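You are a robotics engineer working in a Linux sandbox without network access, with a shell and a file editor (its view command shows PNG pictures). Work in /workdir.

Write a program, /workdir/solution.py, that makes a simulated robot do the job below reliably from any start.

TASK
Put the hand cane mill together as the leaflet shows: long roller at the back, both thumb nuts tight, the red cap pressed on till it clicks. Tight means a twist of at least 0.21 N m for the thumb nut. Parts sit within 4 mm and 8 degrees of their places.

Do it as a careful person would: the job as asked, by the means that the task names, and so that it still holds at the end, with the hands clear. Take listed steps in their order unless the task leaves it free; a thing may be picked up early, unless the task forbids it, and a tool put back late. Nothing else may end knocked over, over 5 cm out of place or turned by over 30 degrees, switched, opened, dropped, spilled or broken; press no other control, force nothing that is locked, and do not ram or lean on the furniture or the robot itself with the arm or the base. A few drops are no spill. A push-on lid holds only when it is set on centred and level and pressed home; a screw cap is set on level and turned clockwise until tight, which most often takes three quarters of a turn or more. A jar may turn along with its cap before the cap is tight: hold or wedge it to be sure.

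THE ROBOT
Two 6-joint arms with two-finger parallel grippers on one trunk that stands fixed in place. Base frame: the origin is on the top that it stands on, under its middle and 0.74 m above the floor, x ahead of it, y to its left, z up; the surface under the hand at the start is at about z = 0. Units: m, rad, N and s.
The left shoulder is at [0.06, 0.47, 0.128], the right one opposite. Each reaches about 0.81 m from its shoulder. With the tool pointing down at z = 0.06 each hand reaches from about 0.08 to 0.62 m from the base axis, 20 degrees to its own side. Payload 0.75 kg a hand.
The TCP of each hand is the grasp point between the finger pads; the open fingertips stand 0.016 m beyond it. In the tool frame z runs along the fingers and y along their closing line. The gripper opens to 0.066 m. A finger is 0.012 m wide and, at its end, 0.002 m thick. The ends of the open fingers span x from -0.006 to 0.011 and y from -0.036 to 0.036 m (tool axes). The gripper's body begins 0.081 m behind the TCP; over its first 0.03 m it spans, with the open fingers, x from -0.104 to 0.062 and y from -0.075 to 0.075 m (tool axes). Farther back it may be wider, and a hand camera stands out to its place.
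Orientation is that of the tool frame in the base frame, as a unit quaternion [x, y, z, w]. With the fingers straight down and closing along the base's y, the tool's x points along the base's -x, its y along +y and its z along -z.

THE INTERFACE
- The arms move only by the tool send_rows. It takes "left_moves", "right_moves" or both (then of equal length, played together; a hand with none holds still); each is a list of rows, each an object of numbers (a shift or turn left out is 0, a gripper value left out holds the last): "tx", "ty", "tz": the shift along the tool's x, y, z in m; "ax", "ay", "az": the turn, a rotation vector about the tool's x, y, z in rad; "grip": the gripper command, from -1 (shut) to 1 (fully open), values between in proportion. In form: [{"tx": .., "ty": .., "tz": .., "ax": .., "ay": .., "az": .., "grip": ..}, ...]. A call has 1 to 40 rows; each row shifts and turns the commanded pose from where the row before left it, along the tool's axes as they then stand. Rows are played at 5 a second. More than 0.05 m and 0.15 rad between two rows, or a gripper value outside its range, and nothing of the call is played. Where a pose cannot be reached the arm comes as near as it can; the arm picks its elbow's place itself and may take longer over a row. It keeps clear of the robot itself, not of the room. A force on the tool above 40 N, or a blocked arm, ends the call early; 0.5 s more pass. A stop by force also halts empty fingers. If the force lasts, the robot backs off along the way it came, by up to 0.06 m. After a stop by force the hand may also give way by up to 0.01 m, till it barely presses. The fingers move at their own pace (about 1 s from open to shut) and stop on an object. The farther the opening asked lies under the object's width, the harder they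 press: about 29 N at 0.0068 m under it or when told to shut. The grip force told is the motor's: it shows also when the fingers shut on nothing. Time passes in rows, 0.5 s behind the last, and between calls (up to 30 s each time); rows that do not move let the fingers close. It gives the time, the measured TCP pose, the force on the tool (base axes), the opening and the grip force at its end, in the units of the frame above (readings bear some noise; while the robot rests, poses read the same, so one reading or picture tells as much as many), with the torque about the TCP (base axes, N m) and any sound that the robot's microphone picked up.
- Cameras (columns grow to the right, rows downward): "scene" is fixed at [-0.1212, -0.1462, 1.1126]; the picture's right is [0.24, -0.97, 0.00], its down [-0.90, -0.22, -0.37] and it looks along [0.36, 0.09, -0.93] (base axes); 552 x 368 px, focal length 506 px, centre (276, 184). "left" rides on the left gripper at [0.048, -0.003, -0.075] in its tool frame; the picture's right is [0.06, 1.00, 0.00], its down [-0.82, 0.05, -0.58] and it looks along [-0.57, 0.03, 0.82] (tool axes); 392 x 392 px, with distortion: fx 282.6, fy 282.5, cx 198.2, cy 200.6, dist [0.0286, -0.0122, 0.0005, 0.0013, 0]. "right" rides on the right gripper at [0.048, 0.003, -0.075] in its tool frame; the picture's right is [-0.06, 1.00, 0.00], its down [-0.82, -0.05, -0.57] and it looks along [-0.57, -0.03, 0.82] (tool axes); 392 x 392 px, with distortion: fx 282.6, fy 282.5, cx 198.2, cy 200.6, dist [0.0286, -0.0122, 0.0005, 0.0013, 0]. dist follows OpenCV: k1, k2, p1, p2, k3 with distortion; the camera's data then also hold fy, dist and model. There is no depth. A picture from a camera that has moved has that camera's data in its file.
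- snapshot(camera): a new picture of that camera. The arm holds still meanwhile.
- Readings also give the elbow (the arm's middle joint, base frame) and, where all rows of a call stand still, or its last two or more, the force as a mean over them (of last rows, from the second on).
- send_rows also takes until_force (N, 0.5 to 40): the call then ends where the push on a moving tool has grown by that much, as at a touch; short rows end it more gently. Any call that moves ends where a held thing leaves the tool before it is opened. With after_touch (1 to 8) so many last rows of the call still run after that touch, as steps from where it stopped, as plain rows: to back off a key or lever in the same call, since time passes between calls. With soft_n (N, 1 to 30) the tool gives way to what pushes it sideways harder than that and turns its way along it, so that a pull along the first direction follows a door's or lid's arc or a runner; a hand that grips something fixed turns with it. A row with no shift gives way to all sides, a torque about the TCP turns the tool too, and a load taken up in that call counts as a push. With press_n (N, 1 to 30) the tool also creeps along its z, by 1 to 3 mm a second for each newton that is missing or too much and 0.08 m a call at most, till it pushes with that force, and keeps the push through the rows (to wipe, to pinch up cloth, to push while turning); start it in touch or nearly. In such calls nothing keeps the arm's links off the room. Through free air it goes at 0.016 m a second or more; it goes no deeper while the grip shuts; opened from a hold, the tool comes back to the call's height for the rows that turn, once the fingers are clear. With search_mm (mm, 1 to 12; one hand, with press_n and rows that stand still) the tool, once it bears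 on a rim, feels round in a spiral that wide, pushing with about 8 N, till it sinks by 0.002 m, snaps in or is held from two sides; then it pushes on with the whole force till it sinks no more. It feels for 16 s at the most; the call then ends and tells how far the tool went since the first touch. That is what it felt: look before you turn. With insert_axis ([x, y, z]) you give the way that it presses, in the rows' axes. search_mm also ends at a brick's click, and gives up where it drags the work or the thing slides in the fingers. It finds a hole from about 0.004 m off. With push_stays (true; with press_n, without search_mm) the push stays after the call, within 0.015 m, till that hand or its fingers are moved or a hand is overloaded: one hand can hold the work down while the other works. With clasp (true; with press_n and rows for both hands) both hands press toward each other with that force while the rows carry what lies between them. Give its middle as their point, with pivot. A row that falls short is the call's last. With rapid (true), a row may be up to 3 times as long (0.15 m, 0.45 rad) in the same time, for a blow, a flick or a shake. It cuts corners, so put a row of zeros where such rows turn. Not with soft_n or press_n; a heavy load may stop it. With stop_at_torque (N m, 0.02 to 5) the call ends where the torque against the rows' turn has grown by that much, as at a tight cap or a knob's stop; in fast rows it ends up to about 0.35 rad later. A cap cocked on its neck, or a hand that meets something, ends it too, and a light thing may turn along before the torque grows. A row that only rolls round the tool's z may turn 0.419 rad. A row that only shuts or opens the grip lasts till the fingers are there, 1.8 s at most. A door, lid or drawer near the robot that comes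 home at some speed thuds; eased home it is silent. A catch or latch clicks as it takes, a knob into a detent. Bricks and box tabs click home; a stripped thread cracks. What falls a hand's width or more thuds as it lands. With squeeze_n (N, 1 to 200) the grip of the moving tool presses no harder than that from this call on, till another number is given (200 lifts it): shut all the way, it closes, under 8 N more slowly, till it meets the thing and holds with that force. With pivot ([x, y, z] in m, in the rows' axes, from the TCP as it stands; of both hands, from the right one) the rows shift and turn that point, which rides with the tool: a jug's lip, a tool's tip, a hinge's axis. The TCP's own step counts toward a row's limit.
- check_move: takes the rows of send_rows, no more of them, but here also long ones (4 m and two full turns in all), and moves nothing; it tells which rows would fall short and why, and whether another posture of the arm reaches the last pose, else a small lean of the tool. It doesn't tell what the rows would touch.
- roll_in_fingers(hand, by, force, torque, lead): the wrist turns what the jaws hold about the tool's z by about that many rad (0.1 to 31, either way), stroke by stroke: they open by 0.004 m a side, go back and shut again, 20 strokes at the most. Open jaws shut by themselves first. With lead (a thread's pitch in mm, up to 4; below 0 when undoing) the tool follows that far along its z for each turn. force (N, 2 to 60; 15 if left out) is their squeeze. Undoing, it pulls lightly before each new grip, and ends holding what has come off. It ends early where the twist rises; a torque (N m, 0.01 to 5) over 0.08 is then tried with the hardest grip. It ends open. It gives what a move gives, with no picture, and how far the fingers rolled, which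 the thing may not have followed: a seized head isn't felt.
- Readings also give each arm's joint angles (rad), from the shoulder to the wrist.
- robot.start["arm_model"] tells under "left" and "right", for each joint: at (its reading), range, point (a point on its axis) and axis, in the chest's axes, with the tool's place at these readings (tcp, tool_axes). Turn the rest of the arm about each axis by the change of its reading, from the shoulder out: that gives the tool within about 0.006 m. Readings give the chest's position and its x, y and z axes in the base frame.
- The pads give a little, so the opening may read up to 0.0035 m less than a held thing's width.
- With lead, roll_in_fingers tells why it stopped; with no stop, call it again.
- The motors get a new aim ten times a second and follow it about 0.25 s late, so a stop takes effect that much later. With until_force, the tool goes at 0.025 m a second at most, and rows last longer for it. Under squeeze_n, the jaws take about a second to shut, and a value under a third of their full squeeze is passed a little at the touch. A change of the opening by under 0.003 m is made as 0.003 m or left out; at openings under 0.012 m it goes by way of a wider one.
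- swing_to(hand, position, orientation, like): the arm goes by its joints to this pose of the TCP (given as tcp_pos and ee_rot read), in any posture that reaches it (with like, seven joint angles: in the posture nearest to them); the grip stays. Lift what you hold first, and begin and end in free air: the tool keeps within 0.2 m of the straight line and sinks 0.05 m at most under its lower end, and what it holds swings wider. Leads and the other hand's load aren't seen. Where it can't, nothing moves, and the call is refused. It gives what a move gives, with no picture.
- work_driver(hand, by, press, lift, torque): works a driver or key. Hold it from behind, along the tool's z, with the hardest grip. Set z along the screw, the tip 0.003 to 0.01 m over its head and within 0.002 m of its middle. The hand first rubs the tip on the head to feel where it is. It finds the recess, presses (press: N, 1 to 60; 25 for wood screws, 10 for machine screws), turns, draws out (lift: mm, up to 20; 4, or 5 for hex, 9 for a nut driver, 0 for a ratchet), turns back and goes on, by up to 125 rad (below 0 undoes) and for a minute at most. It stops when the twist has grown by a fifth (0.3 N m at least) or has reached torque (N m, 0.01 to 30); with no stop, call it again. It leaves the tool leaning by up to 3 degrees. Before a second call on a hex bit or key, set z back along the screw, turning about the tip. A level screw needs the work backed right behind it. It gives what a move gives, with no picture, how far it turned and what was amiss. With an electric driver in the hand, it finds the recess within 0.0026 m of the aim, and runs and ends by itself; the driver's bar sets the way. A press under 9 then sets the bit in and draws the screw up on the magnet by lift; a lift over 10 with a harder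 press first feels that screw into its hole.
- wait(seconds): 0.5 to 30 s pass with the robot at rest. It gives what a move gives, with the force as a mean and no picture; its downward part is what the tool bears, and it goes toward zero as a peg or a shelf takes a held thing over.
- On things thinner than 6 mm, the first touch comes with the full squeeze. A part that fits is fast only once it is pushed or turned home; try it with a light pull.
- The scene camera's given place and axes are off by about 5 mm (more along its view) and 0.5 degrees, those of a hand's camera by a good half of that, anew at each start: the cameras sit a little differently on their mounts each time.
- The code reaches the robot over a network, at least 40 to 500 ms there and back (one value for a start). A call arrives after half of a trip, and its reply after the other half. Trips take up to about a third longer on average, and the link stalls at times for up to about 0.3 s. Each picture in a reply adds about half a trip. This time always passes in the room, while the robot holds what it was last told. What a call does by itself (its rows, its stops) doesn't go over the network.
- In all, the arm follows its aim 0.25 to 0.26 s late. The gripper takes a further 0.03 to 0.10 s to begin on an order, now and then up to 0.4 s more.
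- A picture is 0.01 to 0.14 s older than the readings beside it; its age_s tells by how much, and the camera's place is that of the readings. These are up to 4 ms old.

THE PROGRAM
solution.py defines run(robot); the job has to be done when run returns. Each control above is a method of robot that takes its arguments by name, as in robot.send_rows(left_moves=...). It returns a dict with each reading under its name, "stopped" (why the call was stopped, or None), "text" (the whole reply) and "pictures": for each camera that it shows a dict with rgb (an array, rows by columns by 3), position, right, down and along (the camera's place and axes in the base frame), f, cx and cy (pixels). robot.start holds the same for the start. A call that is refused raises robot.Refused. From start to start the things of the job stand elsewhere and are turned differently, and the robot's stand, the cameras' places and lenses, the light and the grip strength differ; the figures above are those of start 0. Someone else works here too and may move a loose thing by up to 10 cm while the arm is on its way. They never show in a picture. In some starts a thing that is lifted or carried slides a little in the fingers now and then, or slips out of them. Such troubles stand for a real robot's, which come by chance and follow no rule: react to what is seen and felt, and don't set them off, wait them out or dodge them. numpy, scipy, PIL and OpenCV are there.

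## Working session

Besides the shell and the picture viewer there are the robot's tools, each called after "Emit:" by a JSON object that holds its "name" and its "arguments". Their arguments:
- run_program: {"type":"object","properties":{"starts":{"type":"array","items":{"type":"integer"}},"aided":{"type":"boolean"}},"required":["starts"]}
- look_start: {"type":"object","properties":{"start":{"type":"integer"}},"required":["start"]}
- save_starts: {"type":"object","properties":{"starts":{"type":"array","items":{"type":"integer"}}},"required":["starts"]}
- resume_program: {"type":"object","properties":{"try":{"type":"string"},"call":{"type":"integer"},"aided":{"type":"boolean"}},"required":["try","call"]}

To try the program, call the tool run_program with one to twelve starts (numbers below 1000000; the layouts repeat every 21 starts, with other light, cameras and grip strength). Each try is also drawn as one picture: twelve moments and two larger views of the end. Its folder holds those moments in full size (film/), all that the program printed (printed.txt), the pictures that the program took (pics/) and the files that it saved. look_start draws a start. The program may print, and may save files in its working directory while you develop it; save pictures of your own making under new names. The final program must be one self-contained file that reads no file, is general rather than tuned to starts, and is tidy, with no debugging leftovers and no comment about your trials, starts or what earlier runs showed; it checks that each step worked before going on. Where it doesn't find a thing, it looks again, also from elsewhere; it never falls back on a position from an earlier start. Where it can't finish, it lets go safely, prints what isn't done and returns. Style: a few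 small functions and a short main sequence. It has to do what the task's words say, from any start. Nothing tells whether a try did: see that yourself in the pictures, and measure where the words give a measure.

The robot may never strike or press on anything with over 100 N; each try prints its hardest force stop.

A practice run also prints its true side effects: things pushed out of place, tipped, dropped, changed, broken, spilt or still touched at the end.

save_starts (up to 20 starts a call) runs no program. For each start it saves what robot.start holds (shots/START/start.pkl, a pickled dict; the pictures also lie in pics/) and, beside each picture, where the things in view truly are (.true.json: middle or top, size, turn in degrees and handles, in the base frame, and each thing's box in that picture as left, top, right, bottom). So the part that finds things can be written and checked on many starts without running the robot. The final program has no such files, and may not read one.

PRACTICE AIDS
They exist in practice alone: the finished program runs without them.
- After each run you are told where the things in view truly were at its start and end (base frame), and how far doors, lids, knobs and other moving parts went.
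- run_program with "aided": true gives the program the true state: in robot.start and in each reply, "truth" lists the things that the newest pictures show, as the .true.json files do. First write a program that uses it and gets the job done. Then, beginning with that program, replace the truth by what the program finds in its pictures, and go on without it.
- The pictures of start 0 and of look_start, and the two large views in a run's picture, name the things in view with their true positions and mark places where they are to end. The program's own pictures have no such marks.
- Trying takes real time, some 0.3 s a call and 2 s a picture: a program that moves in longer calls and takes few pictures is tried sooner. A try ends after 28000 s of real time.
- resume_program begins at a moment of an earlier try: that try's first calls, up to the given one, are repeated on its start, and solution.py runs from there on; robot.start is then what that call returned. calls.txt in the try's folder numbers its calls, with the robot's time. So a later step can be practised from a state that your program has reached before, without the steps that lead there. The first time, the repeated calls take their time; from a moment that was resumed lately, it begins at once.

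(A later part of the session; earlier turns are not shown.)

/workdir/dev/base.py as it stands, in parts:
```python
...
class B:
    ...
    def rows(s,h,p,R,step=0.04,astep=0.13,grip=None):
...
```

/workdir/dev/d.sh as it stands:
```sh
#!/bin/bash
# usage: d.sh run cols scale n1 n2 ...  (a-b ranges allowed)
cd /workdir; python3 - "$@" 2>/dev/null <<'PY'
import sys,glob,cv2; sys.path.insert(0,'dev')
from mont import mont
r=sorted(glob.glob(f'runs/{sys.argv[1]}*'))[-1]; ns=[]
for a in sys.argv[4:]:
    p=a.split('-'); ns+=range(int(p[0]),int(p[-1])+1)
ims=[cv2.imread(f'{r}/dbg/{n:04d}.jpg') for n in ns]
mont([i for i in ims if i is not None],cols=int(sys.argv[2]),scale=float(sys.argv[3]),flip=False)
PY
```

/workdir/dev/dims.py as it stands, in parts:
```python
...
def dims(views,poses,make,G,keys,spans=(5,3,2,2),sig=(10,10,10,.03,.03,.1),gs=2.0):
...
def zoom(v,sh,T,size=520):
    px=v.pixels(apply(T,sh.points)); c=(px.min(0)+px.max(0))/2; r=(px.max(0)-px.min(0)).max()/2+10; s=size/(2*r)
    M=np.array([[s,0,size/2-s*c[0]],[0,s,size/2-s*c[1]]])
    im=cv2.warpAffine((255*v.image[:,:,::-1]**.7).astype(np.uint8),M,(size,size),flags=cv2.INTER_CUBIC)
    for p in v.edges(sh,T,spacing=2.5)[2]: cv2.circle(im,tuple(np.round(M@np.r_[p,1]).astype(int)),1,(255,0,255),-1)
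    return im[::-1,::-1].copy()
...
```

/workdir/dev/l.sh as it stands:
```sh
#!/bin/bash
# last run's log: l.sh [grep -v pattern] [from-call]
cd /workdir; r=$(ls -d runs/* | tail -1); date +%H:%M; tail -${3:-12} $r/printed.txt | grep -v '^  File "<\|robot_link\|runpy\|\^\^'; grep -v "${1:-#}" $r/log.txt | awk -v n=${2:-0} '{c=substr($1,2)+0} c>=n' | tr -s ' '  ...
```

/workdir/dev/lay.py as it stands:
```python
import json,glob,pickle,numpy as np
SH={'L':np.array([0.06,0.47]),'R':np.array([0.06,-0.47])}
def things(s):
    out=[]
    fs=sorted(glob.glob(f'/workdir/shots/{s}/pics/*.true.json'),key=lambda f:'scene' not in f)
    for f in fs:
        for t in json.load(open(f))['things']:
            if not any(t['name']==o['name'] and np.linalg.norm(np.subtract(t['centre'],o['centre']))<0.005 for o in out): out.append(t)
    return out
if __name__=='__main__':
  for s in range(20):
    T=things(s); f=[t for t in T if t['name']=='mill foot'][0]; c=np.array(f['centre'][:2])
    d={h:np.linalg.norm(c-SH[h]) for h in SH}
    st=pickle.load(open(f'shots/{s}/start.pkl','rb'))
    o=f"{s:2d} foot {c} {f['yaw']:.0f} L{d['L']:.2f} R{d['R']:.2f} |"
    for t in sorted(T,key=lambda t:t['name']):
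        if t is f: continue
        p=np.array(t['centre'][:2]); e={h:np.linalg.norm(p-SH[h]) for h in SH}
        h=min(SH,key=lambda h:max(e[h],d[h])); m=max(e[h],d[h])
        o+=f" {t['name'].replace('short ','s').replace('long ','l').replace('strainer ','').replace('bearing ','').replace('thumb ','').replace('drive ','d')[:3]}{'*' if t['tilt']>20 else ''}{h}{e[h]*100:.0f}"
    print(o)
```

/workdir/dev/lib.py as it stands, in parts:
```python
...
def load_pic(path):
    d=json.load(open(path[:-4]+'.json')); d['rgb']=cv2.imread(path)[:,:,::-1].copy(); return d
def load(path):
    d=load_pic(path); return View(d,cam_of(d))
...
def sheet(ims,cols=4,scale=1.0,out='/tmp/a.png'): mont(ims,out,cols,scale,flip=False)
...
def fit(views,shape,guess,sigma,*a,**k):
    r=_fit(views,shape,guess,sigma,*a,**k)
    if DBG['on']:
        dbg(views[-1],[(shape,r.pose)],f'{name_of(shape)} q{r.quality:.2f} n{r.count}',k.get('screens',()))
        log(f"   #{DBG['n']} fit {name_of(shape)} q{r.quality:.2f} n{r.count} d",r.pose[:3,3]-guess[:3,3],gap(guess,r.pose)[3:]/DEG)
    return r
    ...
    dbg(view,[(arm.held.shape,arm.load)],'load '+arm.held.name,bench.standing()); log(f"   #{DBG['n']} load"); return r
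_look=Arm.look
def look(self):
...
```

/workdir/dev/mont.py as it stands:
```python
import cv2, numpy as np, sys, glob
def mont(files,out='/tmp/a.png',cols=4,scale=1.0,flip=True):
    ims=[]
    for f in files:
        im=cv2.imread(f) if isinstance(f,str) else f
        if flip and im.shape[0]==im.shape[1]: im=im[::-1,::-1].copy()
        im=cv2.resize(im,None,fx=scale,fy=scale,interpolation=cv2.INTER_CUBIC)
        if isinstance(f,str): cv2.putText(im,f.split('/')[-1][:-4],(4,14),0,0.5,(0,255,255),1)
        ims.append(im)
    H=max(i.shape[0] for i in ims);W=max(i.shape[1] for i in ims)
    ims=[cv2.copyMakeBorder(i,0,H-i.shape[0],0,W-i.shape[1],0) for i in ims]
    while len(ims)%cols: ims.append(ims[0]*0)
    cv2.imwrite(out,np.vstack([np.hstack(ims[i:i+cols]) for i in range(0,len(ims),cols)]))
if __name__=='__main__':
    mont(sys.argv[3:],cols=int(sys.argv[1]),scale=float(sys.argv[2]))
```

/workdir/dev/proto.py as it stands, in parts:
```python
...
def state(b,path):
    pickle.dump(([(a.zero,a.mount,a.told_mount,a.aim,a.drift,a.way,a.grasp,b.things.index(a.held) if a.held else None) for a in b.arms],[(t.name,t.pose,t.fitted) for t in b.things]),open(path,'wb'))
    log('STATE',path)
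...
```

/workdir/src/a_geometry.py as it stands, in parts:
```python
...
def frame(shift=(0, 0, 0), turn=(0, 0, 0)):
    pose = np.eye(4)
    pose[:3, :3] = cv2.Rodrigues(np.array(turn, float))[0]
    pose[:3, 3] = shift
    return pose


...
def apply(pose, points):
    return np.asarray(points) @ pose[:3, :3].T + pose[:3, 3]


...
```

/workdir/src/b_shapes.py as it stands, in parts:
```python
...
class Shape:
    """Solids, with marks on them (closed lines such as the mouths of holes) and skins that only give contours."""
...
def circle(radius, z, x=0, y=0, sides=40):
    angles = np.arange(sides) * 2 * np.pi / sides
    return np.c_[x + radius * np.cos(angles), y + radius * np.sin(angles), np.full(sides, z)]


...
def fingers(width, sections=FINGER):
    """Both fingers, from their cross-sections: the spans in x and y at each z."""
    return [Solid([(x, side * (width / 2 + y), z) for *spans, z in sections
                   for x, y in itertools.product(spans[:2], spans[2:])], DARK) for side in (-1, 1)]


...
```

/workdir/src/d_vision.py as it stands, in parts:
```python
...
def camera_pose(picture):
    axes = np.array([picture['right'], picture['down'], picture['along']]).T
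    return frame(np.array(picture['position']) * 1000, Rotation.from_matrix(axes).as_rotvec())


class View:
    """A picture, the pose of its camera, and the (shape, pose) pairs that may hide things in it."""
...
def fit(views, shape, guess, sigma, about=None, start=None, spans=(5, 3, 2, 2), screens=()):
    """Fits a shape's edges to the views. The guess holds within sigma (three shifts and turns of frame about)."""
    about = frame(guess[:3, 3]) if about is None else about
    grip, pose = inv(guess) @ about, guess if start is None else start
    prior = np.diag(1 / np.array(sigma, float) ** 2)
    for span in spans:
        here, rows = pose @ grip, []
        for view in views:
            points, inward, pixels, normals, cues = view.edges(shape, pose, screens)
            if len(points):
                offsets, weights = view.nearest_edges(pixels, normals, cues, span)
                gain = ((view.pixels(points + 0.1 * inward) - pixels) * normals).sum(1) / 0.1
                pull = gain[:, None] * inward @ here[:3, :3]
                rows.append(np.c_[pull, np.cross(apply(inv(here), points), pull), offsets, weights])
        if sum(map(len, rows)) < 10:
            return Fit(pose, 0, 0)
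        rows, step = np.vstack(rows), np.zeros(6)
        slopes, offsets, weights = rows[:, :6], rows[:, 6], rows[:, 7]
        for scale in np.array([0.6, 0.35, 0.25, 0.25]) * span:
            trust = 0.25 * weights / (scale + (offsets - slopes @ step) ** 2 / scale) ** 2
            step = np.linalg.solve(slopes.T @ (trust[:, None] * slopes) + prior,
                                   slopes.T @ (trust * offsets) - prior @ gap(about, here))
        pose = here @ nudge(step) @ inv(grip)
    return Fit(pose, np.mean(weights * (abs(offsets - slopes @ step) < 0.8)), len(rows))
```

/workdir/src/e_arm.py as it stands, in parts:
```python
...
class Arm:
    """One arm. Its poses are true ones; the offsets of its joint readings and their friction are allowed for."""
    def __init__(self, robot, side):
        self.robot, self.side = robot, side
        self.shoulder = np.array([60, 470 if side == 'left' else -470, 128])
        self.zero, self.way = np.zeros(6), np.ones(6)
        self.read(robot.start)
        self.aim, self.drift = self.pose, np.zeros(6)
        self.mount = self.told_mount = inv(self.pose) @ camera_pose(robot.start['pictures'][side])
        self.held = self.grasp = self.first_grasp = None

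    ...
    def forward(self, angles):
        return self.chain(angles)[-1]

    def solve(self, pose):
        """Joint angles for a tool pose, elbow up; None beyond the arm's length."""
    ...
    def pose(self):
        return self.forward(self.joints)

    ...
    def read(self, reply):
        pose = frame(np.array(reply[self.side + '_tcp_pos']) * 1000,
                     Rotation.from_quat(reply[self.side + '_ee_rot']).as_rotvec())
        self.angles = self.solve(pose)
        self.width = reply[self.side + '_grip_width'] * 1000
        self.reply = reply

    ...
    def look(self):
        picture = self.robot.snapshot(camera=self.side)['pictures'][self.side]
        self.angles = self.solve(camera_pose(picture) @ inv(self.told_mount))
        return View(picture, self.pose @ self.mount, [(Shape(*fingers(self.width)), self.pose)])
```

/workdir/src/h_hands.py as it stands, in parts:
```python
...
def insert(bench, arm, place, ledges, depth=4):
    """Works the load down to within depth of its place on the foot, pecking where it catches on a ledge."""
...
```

```bash
cd /workdir && sed -i 's/cut -c1-170/cut -c1-${W:-170}/' dev/l.sh && W=700 dev/l.sh '#\|ROBOT send_rows stops' 0 0
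```

```text
12:27
c0 ===== nut [ 349. -157. 0.]
c0 PLAN nut right 7.0 lean 0
c3 CREPT 0.63
c6 CREPT 0.76
c8 CREPT 0.55
c8 miss [ 1.63 -0.96 0.47 -0.02 0.36 0.04]
c9 miss [ 0.59 -0.14 -0.31 -0.01 0.14 0.02]
c12 CREPT 0.56
c12 alt 0.36 0.52 [ 0.12 -0.1 0.74 0.05 -19.43 0.33]
c12 LOAD nut 0.52 [ 0.27 0.02 -0.02 0.07 -19.33 0.3 ] 30.2
c14 CREPT 1.08
c14 alt 0.41 0.48 [ 0.09 -0.02 -1.77 0.04 21.06 0.16]
c14 LOAD nut 0.41 [ 0.53 0.02 -0.17 0.02 -19.04 0.16] 30.2
c14 SEEN [-1.89 -1.05 24.69 -0.87 0. 0.24]
c15 over [ 0. 0. 17.] [-0.49 1.32 20.44 0.05 -0.43 -0.04]
c16 over [ 0. 0. 17.] [ 0.21 1.3 17.12 0.29 -0.36 0.1 ]
c17 over [ 0. 0. 17.] [ 0.25 1.29 17.12 0.37 -0.23 0.07]
c18 down 14.1 [ 1.17 0.85 15.77 -0.07 0.14 -0.03] [0.0, -0.2, 0.7]
c19 down 11.1 [ 1.13 0.4 13.68 -0.26 -0.15 -0.12] [4.1, 9.8, 1.8]
c20 down 8.1 [ 0.8 0.44 12.06 -0.16 -0.13 -0.22] [6.1, 9.7, 2.4]
c21 down 2 [ 0.77 -0.18 10.72 0.22 -0.3 -0.3 ] [3.1, 5.0, 4.5]
c22 CREPT 0.85
c22 alt 0.47 0.5 [ -1.1 0.03 -0.08 -0.08 -21.59 -0.49]
c22 LOAD nut 0.47 [ 0.7 0.14 0.69 0.07 -19.85 0.25] 30.4
c22 SEEN [ 1.35 0.19 10.7 0.62 -0.45 -0.04]
c22 IN pecks 1
c22 set [ 1.35 0.19 10.7 0.01 -0.01 -0. ] [([104.8, 12.4, 122.0], 110.0, 0)] [ 1.1 0.71 0.83 -0.03 1.93 -0.07]
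c23 ROBOT roll_in_fingers stopped: the force on the tool changed by as much as was asked; the commanded pose is now the measured one / fingers rolled: 4.625 / strokes: 4
c23 REPLY the force on the tool changed by as much as was asked; the commanded pose is now the measured one {'time_s': 1175.6, 'left_tcp_pos': [0.2711, 0.5385, 0.282], 'left_contact_force': [0.1, 0.2, 0.7], 'left_torque': [0.0, -0.01, -0.03], 'left_grip_width': 0.0296, 'left_grip_force': 0.1, 'right_tcp_pos': [0.2842, -0.038, 0.1719], 'right_contact_force': [-2.2, -6.4, -2.9], 'right_torque': [0.15, -0.06, 0.02], 'right_grip_width': 0.0655, 'right_grip_force': 0.1, 'fingers rolled': 4.625, 'strokes': 4}
c24 CREPT 1.39
c24 after roll [ 6.21 3.18 47.71 -42.01 -41.74 -169.27] [([104.8, 12.4, 121.0], 205.0, 0)] [ 1.1 0.8 0.54 -0.03 2.12 3.05] 65.5
c25 ROBOT roll_in_fingers fingers rolled: 0.0 / strokes: 0 / stopped: the jaws are shut, and hold nothing
c25 REPLY the jaws are shut, and hold nothing {'time_s': 1180.2, 'left_tcp_pos': [0.2711, 0.5385, 0.282], 'left_contact_force': [1.0, -0.7, -0.3], 'left_mean force': [0.03, 0.13, 0.09], 'left_torque': [-0.02, -0.02, -0.01], 'left_grip_width': 0.0296, 'left_grip_force': 0.0, 'right_tcp_pos': [0.2842, -0.0387, 0.1749], 'right_contact_force': [-3.7, -6.1, -3.3], 'right_mean force': [-3.8, -7.11, -3.45], 'right_torque': [0.18, -0.03, 0.01], 'right_grip_width': 0.0, 'right_grip_force': 1.7, 'fingers rolled': 0.0, 'strokes': 0}
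c26 CREPT 1.56
c26 after roll [ 5.99 2.74 50.73 -41.35 -41.37 -169.89] [([104.8, 12.4, 121.0], 205.0, 0)] [ 1.1 0.78 0.56 -0.03 2.11 3.05] 0.0
c27 ROBOT roll_in_fingers fingers rolled: 0.0 / strokes: 0 / stopped: the jaws are shut, and hold nothing
c27 REPLY the jaws are shut, and hold nothing {'time_s': 1182.8, 'left_tcp_pos': [0.2711, 0.5385, 0.282], 'left_contact_force': [-0.2, -0.3, 1.2], 'left_mean force': [-0.07, 0.06, -0.14], 'left_torque': [0.0, -0.03, 0.0], 'left_grip_width': 0.0296, 'left_grip_force': 0.1, 'right_tcp_pos': [0.2843, -0.0386, 0.1753], 'right_contact_force': [-2.8, -6.0, -3.6], 'right_mean force': [-2.91, -6.11, -2.75], 'right_torque': [0.14, -0.03, 0.0], 'right_grip_width': 0.0, 'right_grip_force': 2.8, 'fingers rolled': 0.0, 'strokes': 0}
c28 CREPT 1.64
c28 after roll [ 6.05 2.77 50.96 -41.28 -41.33 -169.92] [([104.8, 12.4, 121.0], 205.0, 0)] [ 1.1 0.78 0.56 -0.03 2.11 3.05] 0.0
c29 ROBOT roll_in_fingers fingers rolled: 0.0 / strokes: 0 / stopped: the jaws are shut, and hold nothing
c29 REPLY the jaws are shut, and hold nothing {'time_s': 1185.3, 'left_tcp_pos': [0.2711, 0.5385, 0.282], 'left_contact_force': [0.4, -0.3, -0.7], 'left_mean force': [0.03, 0.07, 0.0], 'left_torque': [-0.02, -0.05, -0.01], 'left_grip_width': 0.0296, 'left_grip_force': 0.0, 'right_tcp_pos': [0.2841, -0.0387, 0.1755], 'right_contact_force': [-2.3, -5.2, -1.8], 'right_mean force': [-2.54, -4.94, -2.68], 'right_torque': [0.12, 0.01, -0.04], 'right_grip_width': 0.0, 'right_grip_force': 2.2, 'fingers rolled': 0.0, 'strokes': 0}
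c30 CREPT 1.31
c30 after roll [ 6.15 2.64 51.23 -41.24 -41.34 -169.93] [([104.8, 12.4, 121.0], 205.0, 0)] [ 1.1 0.78 0.56 -0.03 2.11 3.05] 0.0
```

```bash
cd /workdir && grep '#' runs/023_start2/log.txt | tr -s ' ' | cut -c1-100; dev/d.sh 023 3 0.62 3-8 2>/dev/null; python3 - <<'E'
import sys; sys.path.insert(0,'dev')
from lib import *
for run,off in(('022',154),('023',430)):
    C=[]
    f=open(f'/workdir/runs/{run}_start2/calls.pkl','rb')
    try:
        while 1: C.append(pickle.load(f))
    except EOFError: pass
    snaps=[i for i,c in enumerate(C) if c[0]=='snapshot']; P=sorted(glob.glob(f'/workdir/runs/{run}_start2/pics/*.png'),key=lambda p:int(os.path.basename(p).split('_')[0]))[-len(snaps):]
    for i,p in list(zip(snaps,P))[-14:]:
        side=C[i][1]['camera']
        if side=='scene' or C[i-1][0]=='snapshot': continue
        r=C[i-1][2]; T=frame(np.array(r[side+'_tcp_pos'])*1000,Rotation.from_quat(r[side+'_ee_rot']).as_rotvec())
        M=inv(T)@camera_pose(load_pic(p)); print(run,i+1,side,M[:3,3],Rotation.from_matrix(M[:3,:3]).as_rotvec()/DEG,r[side+'_joint angles'])
E
```

```text
c3 #1 fit nut q0.66 n93 d [-0.16 -2.03 1.24] [-0.09 0.02 1.14]
c6 #2 fit nut q0.61 n117 d [-0.3 -0.01 0.58] [ 0. 0.02 -0.1 ]
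c8 #3 fit nut q0.62 n135 d [-0.4 -0.05 0.18] [ 0.02 0.08 -0.14]
c12 #4 load
c14 #5 fit ? q0.70 n339 d [-1.73 0.73 -0.55] [-0.31 -0.18 0.19]
c14 #6 load
c22 #7 fit ? q0.72 n354 d [ 0.22 -0.11 -0.8 ] [ 0.47 0.12 -0.24]
c22 #8 load
022 179 left [ 47.41  -3.17 -75.46] [-28.17 -26.42  83.65] [0.976, 0.136, 0.0, 1.74, -0.063, 1.208, 0.126]
022 182 left [ 47.24  -3.2  -75.09] [-28.26 -26.46  83.68] [0.82, -0.593, 0.0, 2.566, -0.119, 0.712, 0.127]
022 185 left [ 47.29  -3.22 -75.08] [-28.21 -26.47  83.6 ] [0.848, -0.559, 0.0, 2.616, -0.152, 0.637, 0.173]
022 187 left [ 47.28  -2.81 -75.01] [-28.17 -26.55  83.63] [0.855, -0.49, 0.0, 2.681, -0.176, 0.499, 0.199]
022 194 left [ 47.27  -3.18 -75.17] [-28.3  -26.58  83.61] [0.848, -0.609, 0.0, 2.59, -0.145, 0.703, 0.169]
022 197 left [ 47.2   -3.08 -75.21] [-28.17 -26.43  83.69] [1.203, 0.424, 0.0, 1.108, -0.045, 1.147, -0.068]
022 212 left [ 47.42  -3.23 -75.13] [-28.2  -26.46  83.7 ] [1.201, 0.443, 0.0, 1.136, -0.049, 1.108, -0.051]
022 231 left [ 47.24  -2.88 -75.01] [-28.26 -26.51  83.74] [1.204, 0.456, 0.0, 1.302, -0.047, 0.918, -0.063]
022 235 right [ 47.54   3.9  -75.32] [-26.76 -28.54  90.15] [0.185, 0.058, 0.0, 2.063, 0.522, 0.979, -1.604]
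022 238 right [ 47.64   3.88 -74.98] [-26.81 -28.55  90.05] [0.183, 0.124, 0.0, 2.114, 0.569, 0.874, -1.681]
022 240 right [ 47.5    4.29 -75.21] [-26.69 -28.62  90.15] [0.18, 0.157, 0.0, 2.136, 0.592, 0.827, -1.716]
022 246 right [ 47.16   3.82 -75.39] [-26.8  -28.43  90.1 ] [0.168, 0.082, 0.0, 2.073, 0.517, 0.974, -1.616]
022 249 right [ 47.63   3.88 -75.  ] [-26.78 -28.67  90.1 ] [1.108, 0.48, 0.0, 1.093, 0.173, 1.178, -0.428]
022 276 right [ 47.5    4.1  -75.46] [-26.83 -28.58  90.19] [1.103, 0.506, 0.0, 1.19, 0.204, 1.065, -0.457]
023 3 right [ 48.54   3.68 -75.11] [-26.9  -28.74  90.14] [0.819, 0.333, 0.0, 1.642, 0.017, 1.162, 0.188]
023 6 right [ 48.26   3.89 -75.55] [-26.78 -28.66  90.09] [0.819, 0.377, 0.0, 1.695, 0.014, 1.075, 0.168]
023 8 right [ 48.18   3.81 -75.4 ] [-26.75 -28.71  90.23] [0.819, 0.4, 0.0, 1.726, 0.019, 1.021, 0.168]
023 12 right [ 48.32   3.77 -75.36] [-26.83 -28.77  90.14] [0.819, 0.335, 0.0, 1.677, 0.024, 1.141, 0.161]
023 14 right [ 47.81   4.07 -75.61] [-26.87 -28.66  90.26] [1.101, 0.719, 0.0, 0.771, -0.019, 1.998, -0.075]
023 22 right [ 47.76   4.03 -75.31] [-26.68 -28.66  90.21] [1.096, 0.716, 0.0, 0.822, -0.009, 1.937, -0.07]
023 24 right [ 47.17   1.7  -75.26] [-26.89 -28.33  90.3 ] [1.096, 0.82, 0.0, 0.51, -0.01, 2.14, 3.053]
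023 26 right [ 47.3    1.5  -75.25] [-27.   -28.43  90.28] [1.096, 0.803, 0.0, 0.529, -0.012, 2.129, 3.058]
023 28 right [ 47.21   1.45 -75.11] [-26.96 -28.38  90.3 ] [1.096, 0.803, 0.0, 0.527, -0.012, 2.129, 3.058]
023 30 right [ 47.44   1.74 -75.15] [-27.02 -28.45  90.2 ] [1.096, 0.803, 0.0, 0.525, -0.014, 2.129, 3.058]
```

View /tmp/a.png

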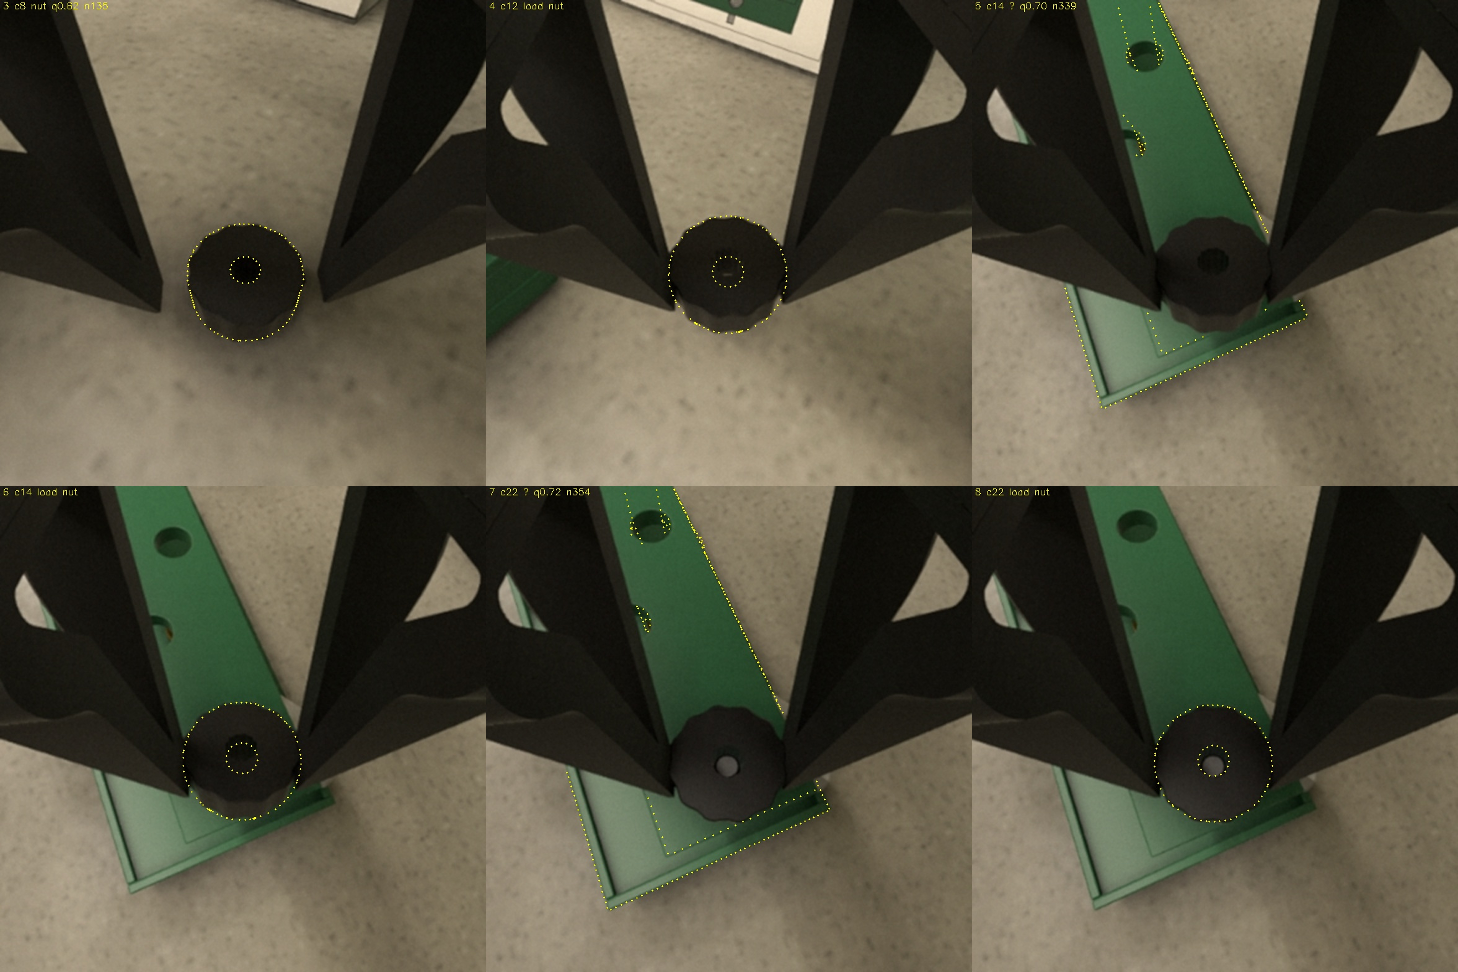

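```bash
cd /workdir && cat > dev/an22.py <<'E'
from lib import *
def calls(run):
    C=[]; f=open(glob.glob(f'/workdir/runs/{run}*/calls.pkl')[0],'rb')
    try:
        while 1: C.append(pickle.load(f))
    except EOFError: return C
if __name__=='__main__':
  for run in ('013_start4','020','022','023'):
    C=calls(run)
    for side in('left','right'):
        a=Arm.__new__(Arm); a.shoulder=np.array([60,470 if side=='left' else -470,128])
        E=[];Q=[];last=None
        for n,k,r in C:
            if n=='snapshot': continue
            q=np.array(r[side+'_joint angles'])[[0,1,3,4,5,6]]
            if last is not None and abs(q-last).max()<0.002: continue
            last=q
            T=frame(np.array(r[side+'_tcp_pos'])*1000,Rotation.from_quat(r[side+'_ee_rot']).as_rotvec())
            s=a.solve(T)
            if 'sg' not in dir(): pass
            F=a.forward(q); E.append(np.r_[T[:3,3]-F[:3,3],Rotation.from_matrix(T[:3,:3]@F[:3,:3].T).as_rotvec()*1000]); Q.append(s-q)
        if len(E)>5:
            E=np.array(E); print(run,side,len(E),'mean',E.mean(0),'sd',E.std(0),'diff sd',np.diff(E,axis=0).std(0)/1.41)
            print('    ',E[:,:3][::max(1,len(E)//8)].round(1).tolist())
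E
cd dev; python3 an22.py
```

```text
013_start4 left 59 mean [  -0.21 -656.72    0.35   -8.19    0.26  498.86] sd [   0.32  382.49    0.37   27.61    1.63 1752.96] diff sd [  0.27 143.71   0.35  24.15   1.26 524.76]
     [[-0.3, 140.0, 0.2], [0.1, -1059.9, 0.7], [0.1, -905.3, 0.5], [-0.3, -751.3, -0.2], [-0.3, -785.5, 1.0], [-0.3, -611.3, 0.9], [-0.1, -612.9, 0.4], [-0.4, -805.2, 0.2], [-0.4, 140.2, 0.0]]
013_start4 right 74 mean [-0.17 -0.24  0.32  0.31 -0.2  -0.81] sd [0.29 0.3  0.35 1.27 1.21 1.15] diff sd [0.29 0.28 0.33 1.27 1.11 1.23]
     [[-0.1, -0.3, 0.3], [0.0, -0.4, 0.0], [0.0, -0.4, 0.4], [-0.1, 0.1, 0.1], [-0.5, -0.1, 0.9], [-0.3, -0.1, 0.3], [0.1, -0.7, -0.0], [0.1, -0.7, 1.1], [0.5, -0.1, 0.7]]
020 left 149 mean [  -0.17 -574.18    0.41   57.21   -0.82 -573.76] sd [   0.28  346.09    0.37  127.46    1.7  1834.77] diff sd [  0.27 149.81   0.32  34.77   1.59 577.43]
     [[-0.0, -414.8, 0.5], [-0.1, -811.3, 0.4], [0.0, -848.0, 0.2], [-0.2, -770.4, 0.6], [-0.3, -921.6, -0.1], [-0.5, -453.6, -0.1], [-0.2, -215.4, 0.6], [-0.6, -933.6, 0.6], [-0.7, -860.1, 0.5]]
020 right 54 mean [-0.21 -0.11  0.41  0.33 -0.4  -0.52] sd [0.32 0.3  0.37 1.19 1.3  1.29] diff sd [0.31 0.25 0.32 1.18 1.18 1.16]
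     [[-0.5, 0.2, 0.3], [-0.3, -0.1, -0.1], [-0.0, -0.4, 0.1], [-0.2, 0.2, 0.3], [0.0, -0.4, 0.4], [-0.1, 0.1, 0.7], [0.2, -0.5, 0.4], [-0.1, 0.1, 0.6], [-0.0, 0.2, 0.2]]
022 left 201 mean [  -0.21 -707.7     0.42   24.63   -0.29 -139.28] sd [   0.27  312.18    0.38  175.49    1.89 2394.17] diff sd [  0.23  97.61   0.32  30.58   1.58 500.24]
     [[-0.4, -449.6, -0.4], [-0.5, -210.4, 0.2], [-0.5, -261.1, -0.3], [0.3, -860.7, -0.0], [-0.1, -863.0, 0.6], [-0.1, -636.4, 0.5], [-0.2, -339.5, 0.5], [0.2, -1057.2, 1.1], [0.0, 139.1, -0.3]]
022 right 37 mean [-0.28 -0.35  0.3   0.35  0.77 -0.88] sd [0.29 0.19 0.39 1.06 1.23 1.09] diff sd [0.22 0.17 0.39 0.96 1.2  1.22]
     [[-0.4, -0.1, 0.3], [-1.0, 0.1, -0.1], [-0.5, -0.0, 0.6], [-0.4, -0.4, 0.4], [-0.4, -0.5, -0.2], [0.1, -0.4, 0.5], [-0.2, -0.4, 0.4], [-0.2, -0.5, 0.0], [-0.3, -0.2, 1.0], [0.1, -0.3, 0.0]]
023 right 22 mean [-0.19 -0.27  0.43 -0.11  0.23 -0.7 ] sd [0.23 0.21 0.31 1.42 1.11 1.32] diff sd [0.25 0.22 0.2  1.53 1.05 0.86]
     [[0.1, -0.5, -0.1], [-0.4, -0.5, 0.4], [-0.0, 0.0, 1.0], [-0.2, -0.6, 0.5], [-0.2, -0.1, 0.1], [0.2, -0.5, 0.2], [0.1, -0.0, 0.3], [-0.3, -0.3, 0.5], [0.0, -0.5, 0.9], [0.1, -0.3, 0.6], [-0.4, -0.3, 0.3]]
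```

```bash
cd /workdir && cat > dev/an23.py <<'E'
from an22 import *
for runs in (('013_start4',),('020',),('022','023')):
  for S in('left','right'):
    A=[];B=[];Q=[]
    for run in runs:
        C=calls(run); d=glob.glob(f'/workdir/runs/{run}*')[0]
        snaps=[i for i,c in enumerate(C) if c[0]=='snapshot']; P=sorted(glob.glob(f'{d}/pics/*.png'),key=lambda p:int(os.path.basename(p).split('_')[0]))[-len(snaps):]
        for i,p in zip(snaps,P):
            side=C[i][1]['camera']
            if side!=S or i==0 or C[i-1][0]=='snapshot' or side not in p: continue
            r=C[i-1][2]; T=frame(np.array(r[side+'_tcp_pos'])*1000,Rotation.from_quat(r[side+'_ee_rot']).as_rotvec())
            cam=camera_pose(load_pic(p)); A.append(np.c_[cam[:3,:3],np.eye(3)]); B.append(T[:3,3]-cam[:3,3]); Q.append(r[side+'_joint angles'])
    if len(A)<6: continue
    A=np.vstack(A);B=np.concatenate(B)
    x1=np.linalg.lstsq(A[:,:3],B,rcond=None)[0]; x2=np.linalg.lstsq(A,B,rcond=None)[0]
    print(runs,S,len(Q),x1,'res',(B-A[:,:3]@x1).reshape(-1,3).std(0),'| with bias',x2,'res',(B-A@x2).reshape(-1,3).std(0))
    if runs[0]=='022' and S=='right': print(np.c_[(B-A[:,:3]@x1).reshape(-1,3),np.array(Q)])
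E
cd dev; python3 an23.py
```

```text
('013_start4',) left 18 [-0.29 -4.42 88.89] res [0.18 0.25 0.19] | with bias [-0.   -4.22 88.98 -0.48  0.15 -0.05] res [0.14 0.1  0.19]
('013_start4',) right 24 [-0.1  -3.73 89.47] res [0.46 0.35 0.23] | with bias [-0.03 -4.2  88.93  0.58  1.08 -0.17] res [0.13 0.16 0.15]
('020',) left 42 [ 0.14 -4.59 88.89] res [0.25 0.18 0.18] | with bias [-0.   -4.26 89.01 -0.14  0.45 -0.08] res [0.15 0.15 0.15]
('020',) right 13 [-0.65 -4.14 89.28] res [0.24 0.41 0.09] | with bias [-0.08 -4.07 88.69  0.87  0.01 -0.5 ] res [0.14 0.1  0.11]
('022', '023') left 35 [ 0.12 -4.6  88.79] res [0.21 0.15 0.17] | with bias [ 0.06 -4.26 88.91 -0.14  0.38 -0.14] res [0.13 0.11 0.17]
('022', '023') right 16 [-0.42 -4.19 89.08] res [0.42 0.16 0.17] | with bias [ 0.02 -4.42 89.11  1.04 -0.17  0.11] res [0.11 0.09 0.19]
[[ 0.54 -0.09 -0.01  0.18  0.06  0.    2.06  0.52  0.98 -1.6 ]
 [ 0.58 -0.2   0.28  0.18  0.12  0.    2.11  0.57  0.87 -1.68]
 [ 0.78 -0.2   0.06  0.18  0.16  0.    2.14  0.59  0.83 -1.72]
 [ 0.59 -0.4  -0.2   0.17  0.08  0.    2.07  0.52  0.97 -1.62]
 [ 0.41 -0.22  0.19  1.11  0.48  0.    1.09  0.17  1.18 -0.43]
 [ 0.72 -0.15 -0.26  1.1   0.51  0.    1.19  0.2   1.06 -0.46]
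 [ 0.69  0.19  0.04  0.82  0.33  0.    1.64  0.02  1.16  0.19]
 [ 0.69 -0.03 -0.31  0.82  0.38  0.    1.7   0.01  1.07  0.17]
 [ 0.52  0.09 -0.16  0.82  0.4   0.    1.73  0.02  1.02  0.17]
 [ 0.52  0.09 -0.2   0.82  0.34  0.    1.68  0.02  1.14  0.16]
 [ 0.55 -0.34 -0.38  1.1   0.72  0.    0.77 -0.02  2.   -0.07]
 [ 0.47 -0.05 -0.05  1.1   0.72  0.    0.82 -0.01  1.94 -0.07]
 [ 1.44 -0.2  -0.01  1.1   0.82  0.    0.51 -0.01  2.14  3.05]
 [ 1.62 -0.27 -0.11  1.1   0.8   0.    0.53 -0.01  2.13  3.06]
 [ 1.69 -0.21  0.06  1.1   0.8   0.    0.53 -0.01  2.13  3.06]
 [ 1.35 -0.22 -0.02  1.1   0.8   0.    0.53 -0.01  2.13  3.06]]
```

```bash
cd /workdir && python3 - <<'E'
p='src/e_arm.py'; s=open(p).read()
s=s.replace("""        self.angles = self.solve(camera_pose(picture) @ inv(self.told_mount))
""","").replace("self.mount = self.told_mount = ","self.mount = ")
open(p,'w').write(s)
p='dev/proto.py'; s=open(p).read()
s=s.replace("(a.zero,a.mount,a.told_mount,a.aim","(a.zero,a.mount,None,a.aim"); open(p,'w').write(s)
p='dev/lib.py'; s=open(p).read()
s=s[:s.index('_look=Arm.look')]; open(p,'w').write(s)
p='src/d_vision.py'; s=open(p).read()
s=s.replace("""rows.append(np.c_[pull, np.cross(apply(inv(here), points), pull), offsets, weights])""","""rows.append(np.c_[pull, np.cross(apply(inv(here), points), pull), offsets, weights, 0.6 + 0.2 * abs(gain)])""")
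s=s.replace("slopes, offsets, weights = rows[:, :6], rows[:, 6], rows[:, 7]","slopes, (offsets, weights, slack) = rows[:, :6], rows[:, 6:].T")
s=s.replace("(abs(offsets - slopes @ step) < 0.8)","(abs(offsets - slopes @ step) < slack)")
open(p,'w').write(s)
E
cat dev/dims.py; ls runs/023_start2/pics
```

```text
from lib import *
from scipy.spatial import cKDTree
def dims(views,poses,make,G,keys,spans=(5,3,2,2),sig=(10,10,10,.03,.03,.1),gs=2.0):
    G=dict(G); P0=[p.copy() for p in poses]; poses=list(poses); G0=dict(G)
    for span in spans:
        sh=make(G); J=[];r=[];w=[]; n=len(keys)+6*len(views)
        alts=[make({**G,k:G[k]+0.3}) for k in keys]
        for i,(v,T) in enumerate(zip(views,poses)):
            pts,inw,px,nm,c=v.edges(sh,T,spacing=2); off,wt=v.nearest_edges(px,nm,c,span)
            gain=((v.pixels(pts+.1*inw)-px)*nm).sum(1)/.1; pull=gain[:,None]*inw@T[:3,:3]
            A=np.zeros((len(px),n)); A[:,len(keys)+6*i:len(keys)+6*i+6]=np.c_[pull,np.cross(apply(inv(T),pts),pull)]
            for k,s in enumerate(alts):
                _,_,p2,n2,_=v.edges(s,T,spacing=.4); d,j=cKDTree(np.c_[p2,6*n2]).query(np.c_[px,6*nm])
                A[:,k]=np.where(d<2,((p2[j]-px)*n2[j]).sum(1)/0.3,0)
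            J.append(A);r.append(off);w.append(wt)
        J=np.vstack(J);r=np.concatenate(r);w=np.concatenate(w)
        pr=np.r_[np.full(len(keys),1/gs**2),np.tile(1/np.array(sig)**2,len(views))]
        cur=np.r_[[G[k]-G0[k] for k in keys],np.concatenate([gap(a,b) for a,b in zip(P0,poses)])]; x=np.zeros(n)
        for sc in np.array([.6,.35,.25,.25])*span:
            t=.25*w/(sc+(r-J@x)**2/sc)**2; H=J.T@(t[:,None]*J)+np.diag(pr); x=np.linalg.solve(H,J.T@(t*r)-pr*cur)
        for k,d in zip(keys,x): G[k]+=d
        poses=[T@nudge(x[len(keys)+6*i:][:6]) for i,T in enumerate(poses)]
    sd=np.sqrt(np.diag(np.linalg.inv(H)))
    print({k:f'{G[k]:.2f}±{s:.2f}' for k,s in zip(keys,sd)},'q',np.mean(w*(abs(r-J@x)<.8)).round(2))
    return G,poses
def zoom(v,sh,T,size=520):
    px=v.pixels(apply(T,sh.points)); c=(px.min(0)+px.max(0))/2; r=(px.max(0)-px.min(0)).max()/2+10; s=size/(2*r)
    M=np.array([[s,0,size/2-s*c[0]],[0,s,size/2-s*c[1]]])
    im=cv2.warpAffine((255*v.image[:,:,::-1]**.7).astype(np.uint8),M,(size,size),flags=cv2.INTER_CUBIC)
    for p in v.edges(sh,T,spacing=2.5)[2]: cv2.circle(im,tuple(np.round(M@np.r_[p,1]).astype(int)),1,(255,0,255),-1)
    return im[::-1,::-1].copy()
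def P5(n): return load(glob.glob(f'/workdir/runs/005_start0/pics/{n:03d}_*.png')[0])
def aimed(v,T,sh,uv):
    c=apply(T,sh.middle); e=v.camera[:3,3]; r=v.rays([391-np.array(uv,float)])[0]
    return frame(e+r*norm(c-e)-c)@T
def best(v,sh,T,yaws=(0,),span=15):
    rs=[fit([v],sh,T@spin(y),[8,8,8,.04,.04,.1],start=slide(v,sh,T@spin(y),span),spans=(8,5,3,2,2)) for y in yaws]
    return max(rs,key=lambda r:r.quality).pose
def tour(path):
    out=[]
    for name,im,cam,f,c,d,pose,w in pickle.load(open(path,'rb')):
        v=View(dict(rgb=im.astype(np.float32)*255,f=f[0],fy=f[1],cx=c[0]+.5,cy=c[1]+.5,dist=d),cam,[(Shape(*fingers(w)),pose)]); out.append(v)
    return [None]+out
484_right.json
484_right.png
487_right.json
487_right.png
490_right.json
490_right.png
492_right.json
492_right.png
496_right.json
496_right.png
499_right.json
499_right.png
507_right.json
507_right.png
510_right.json
510_right.png
512_right.json
512_right.png
514_right.json
514_right.png
516_right.json
516_right.png
```

```bash
cd /workdir/dev && python3 - <<'E'
from lay import things
seen={}
for s in range(20):
    for t in things(s):
        if t['tilt']<5: seen.setdefault(t['name'],[]).append(t)
for n,v in seen.items(): print(n,len(v),{k:v[0][k] for k in v[0] if k not in('name','box')}, sorted({tuple(t['size']) for t in v})[:3])
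for s in range(20): print(s,len(things(s)),[(t['name'],t['centre'][:2]) for t in things(s) if t['name'] in('crank cap','roller block')])
E
```

```text
mill foot 20 {'centre': [0.211, -0.147, 0.061], 'size': [0.27, 0.138, 0.121], 'yaw': -79.0, 'tilt': 0, 'foot_top_z': [0.0, 0.121]} [(0.27, 0.138, 0.121)]
bush 60 {'centre': [0.204, 0.373, 0.011], 'size': [0.032, 0.032, 0.022], 'yaw': -154.0, 'tilt': 0, 'foot_top_z': [0.0, 0.023]} [(0.032, 0.032, 0.022)]
long roller 17 {'centre': [0.32, 0.213, 0.07], 'size': [0.044, 0.044, 0.139], 'yaw': -108.0, 'tilt': 0, 'foot_top_z': [0.0, 0.14]} [(0.044, 0.044, 0.139)]
short roller 31 {'centre': [0.407, 0.332, 0.052], 'size': [0.044, 0.044, 0.104], 'yaw': -135.0, 'tilt': 0, 'foot_top_z': [0.0, 0.104]} [(0.044, 0.044, 0.104)]
gear 38 {'centre': [0.41, -0.113, 0.008], 'size': [0.052, 0.052, 0.015], 'yaw': -144.0, 'tilt': 0, 'foot_top_z': [0.0, 0.015]} [(0.052, 0.052, 0.015)]
spacer 39 {'centre': [0.191, 0.113, 0.034], 'size': [0.022, 0.022, 0.069], 'yaw': 53.0, 'tilt': 0, 'foot_top_z': [0.0, 0.069]} [(0.022, 0.022, 0.069)]
strainer cup 20 {'centre': [0.305, 0.145, 0.015], 'size': [0.032, 0.032, 0.03], 'yaw': 32.0, 'tilt': 0, 'foot_top_z': [0.0, 0.03]} [(0.032, 0.032, 0.03)]
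bearing plate 20 {'centre': [0.383, -0.403, 0.018], 'size': [0.246, 0.054, 0.008], 'yaw': -81.0, 'tilt': 0, 'foot_top_z': [0.014, 0.022]} [(0.246, 0.054, 0.008)]
crank 20 {'centre': [0.478, -0.345, 0.032], 'size': [0.101, 0.028, 0.063], 'yaw': 88.0, 'tilt': 0, 'foot_top_z': [0.0, 0.063]} [(0.101, 0.028, 0.063)]
thumb nut 23 {'centre': [0.166, -0.34, 0.008], 'size': [0.032, 0.032, 0.016], 'yaw': 121.0, 'tilt': 0, 'foot_top_z': [0.0, 0.016]} [(0.032, 0.032, 0.016)]
drive gear 19 {'centre': [0.302, -0.479, 0.012], 'size': [0.052, 0.052, 0.024], 'yaw': 140.0, 'tilt': 0, 'foot_top_z': [0.0, 0.024]} [(0.052, 0.052, 0.024)]
0 16 []
1 16 []
2 16 []
3 16 []
4 16 []
5 16 []
6 16 []
7 16 []
8 16 []
9 16 []
10 16 []
11 16 []
12 16 []
13 16 []
14 16 []
15 16 []
16 16 []
17 16 []
18 16 []
19 16 []
```

```bash
cd /workdir/dev && python3 - <<'E'
from dims import *
from an22 import calls
from proto import *
L=[]
f=open('/workdir/runs/023_start2/loads.pkl','rb')
try:
    while 1: L.append(pickle.load(f))
except EOFError: pass
ims=[]
for n in (487,490,492,496,499,516):
    im=cv2.imread(f'/workdir/runs/023_start2/pics/{n}_right.png')[::-1,::-1]
    c={487:(190,250),490:(195,235),492:(197,228),496:(195,222),499:(195,222),516:(195,280)}[n]
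    im=(255*(im[c[1]-70:c[1]+70,c[0]-70:c[0]+70]/255.)**.5).astype(np.uint8); ims.append(cv2.resize(im,None,fx=3.4,fy=3.4,interpolation=cv2.INTER_CUBIC))
sheet(ims,3)
E
```

```text
(no output)
```

View /tmp/a.png

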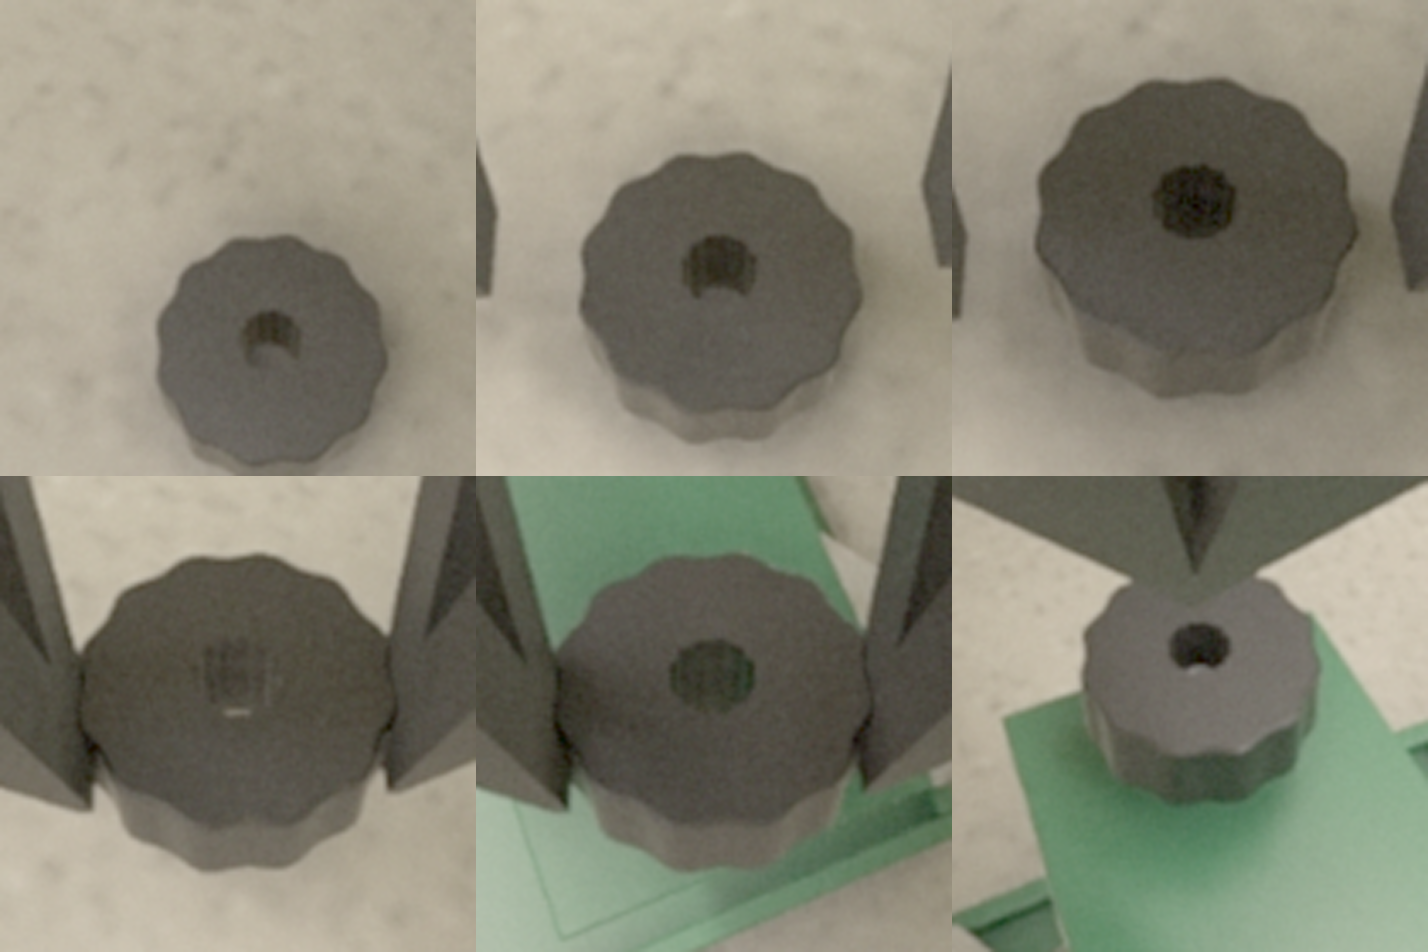

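```bash
cd /workdir/dev && cat > t3.py <<'E'
from dims import *
def unpickle(path):
    L=[]; f=open(path,'rb')
    try:
        while 1: L.append(pickle.load(f))
    except EOFError: return L
def ctx_view(c):
    d,cam=c['view']; return View(d,cam,[(Shape(*fingers(c['width'])),c['pose'])])
if __name__=='__main__':
    L=unpickle('/workdir/runs/023_start2/loads.pkl')
    mk=lambda G: Shape(rod((11,0),(11,G['z']),cue=DARK),rod((G['r'],G['z']),(G['r'],16),cue=DARK),marks=[(circle(G['h'],16),DARK),(circle(G['r']-.01,16),ANY)])
    V=[ctx_view(c) for c in L[:2]]; P=[c['pose']@L[0]['first'] for c in L[:2]]
    G,P2=dims(V,P,mk,dict(r=15.6,z=5,h=4.1),['r','z','h'],sig=(1,.3,.6,.01,.02,.03))
    for c,p,q in zip(L,P,P2): print(gap(p,q)/[1,1,1,DEG,DEG,DEG])
    ims=[zoom(v,mk(G),p,460) for v,p in zip(V,P2)]
    sh=mk(G)
    for c,v,p in zip(L,V,P):
        pad=c['pose']@frame(PAD)
        for sw in (0,-10,-19,10):
            g=pad@frame(turn=(0,sw*DEG,0))@inv(pad)@p
            f=fit([v],sh,g,(1.2,.3,1.2,.01,.03,.03),pad,spans=(4,3,2,2)); print(sw,round(f.quality,2),gap(pad,f.pose@inv(p)@pad)/[1,1,1,DEG,DEG,DEG])
    sheet(ims,2)
E
python3 t3.py
```

```text
{'r': '15.88±0.07', 'z': '6.53±0.32', 'h': '3.99±0.11'} q 0.49
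[ 0.23  0.27  0.32 -0.33  0.37 -0.2 ]
[ 0.39  0.29  0.36 -0.28  0.66  0.1 ]
0 0.7 [-0.55  0.04 -0.26 -0.    0.62  0.14]
-10 0.6 [-0.81 -0.03  0.8   0.05 -9.68  0.09]
-19 0.68 [ -0.59   0.14   0.68   0.03 -18.3   -0.07]
10 0.47 [ 0.03 -0.01 -0.88  0.02  8.92  0.07]
0 0.7 [-0.49 -0.06 -0.57 -0.06  0.8   0.04]
-10 0.57 [-0.8   0.    0.74  0.03 -9.83 -0.15]
-19 0.63 [ -0.89   0.02   1.05   0.   -18.77  -0.07]
10 0.46 [ 0.37 -0.03 -0.79 -0.04  8.83  0.04]
```

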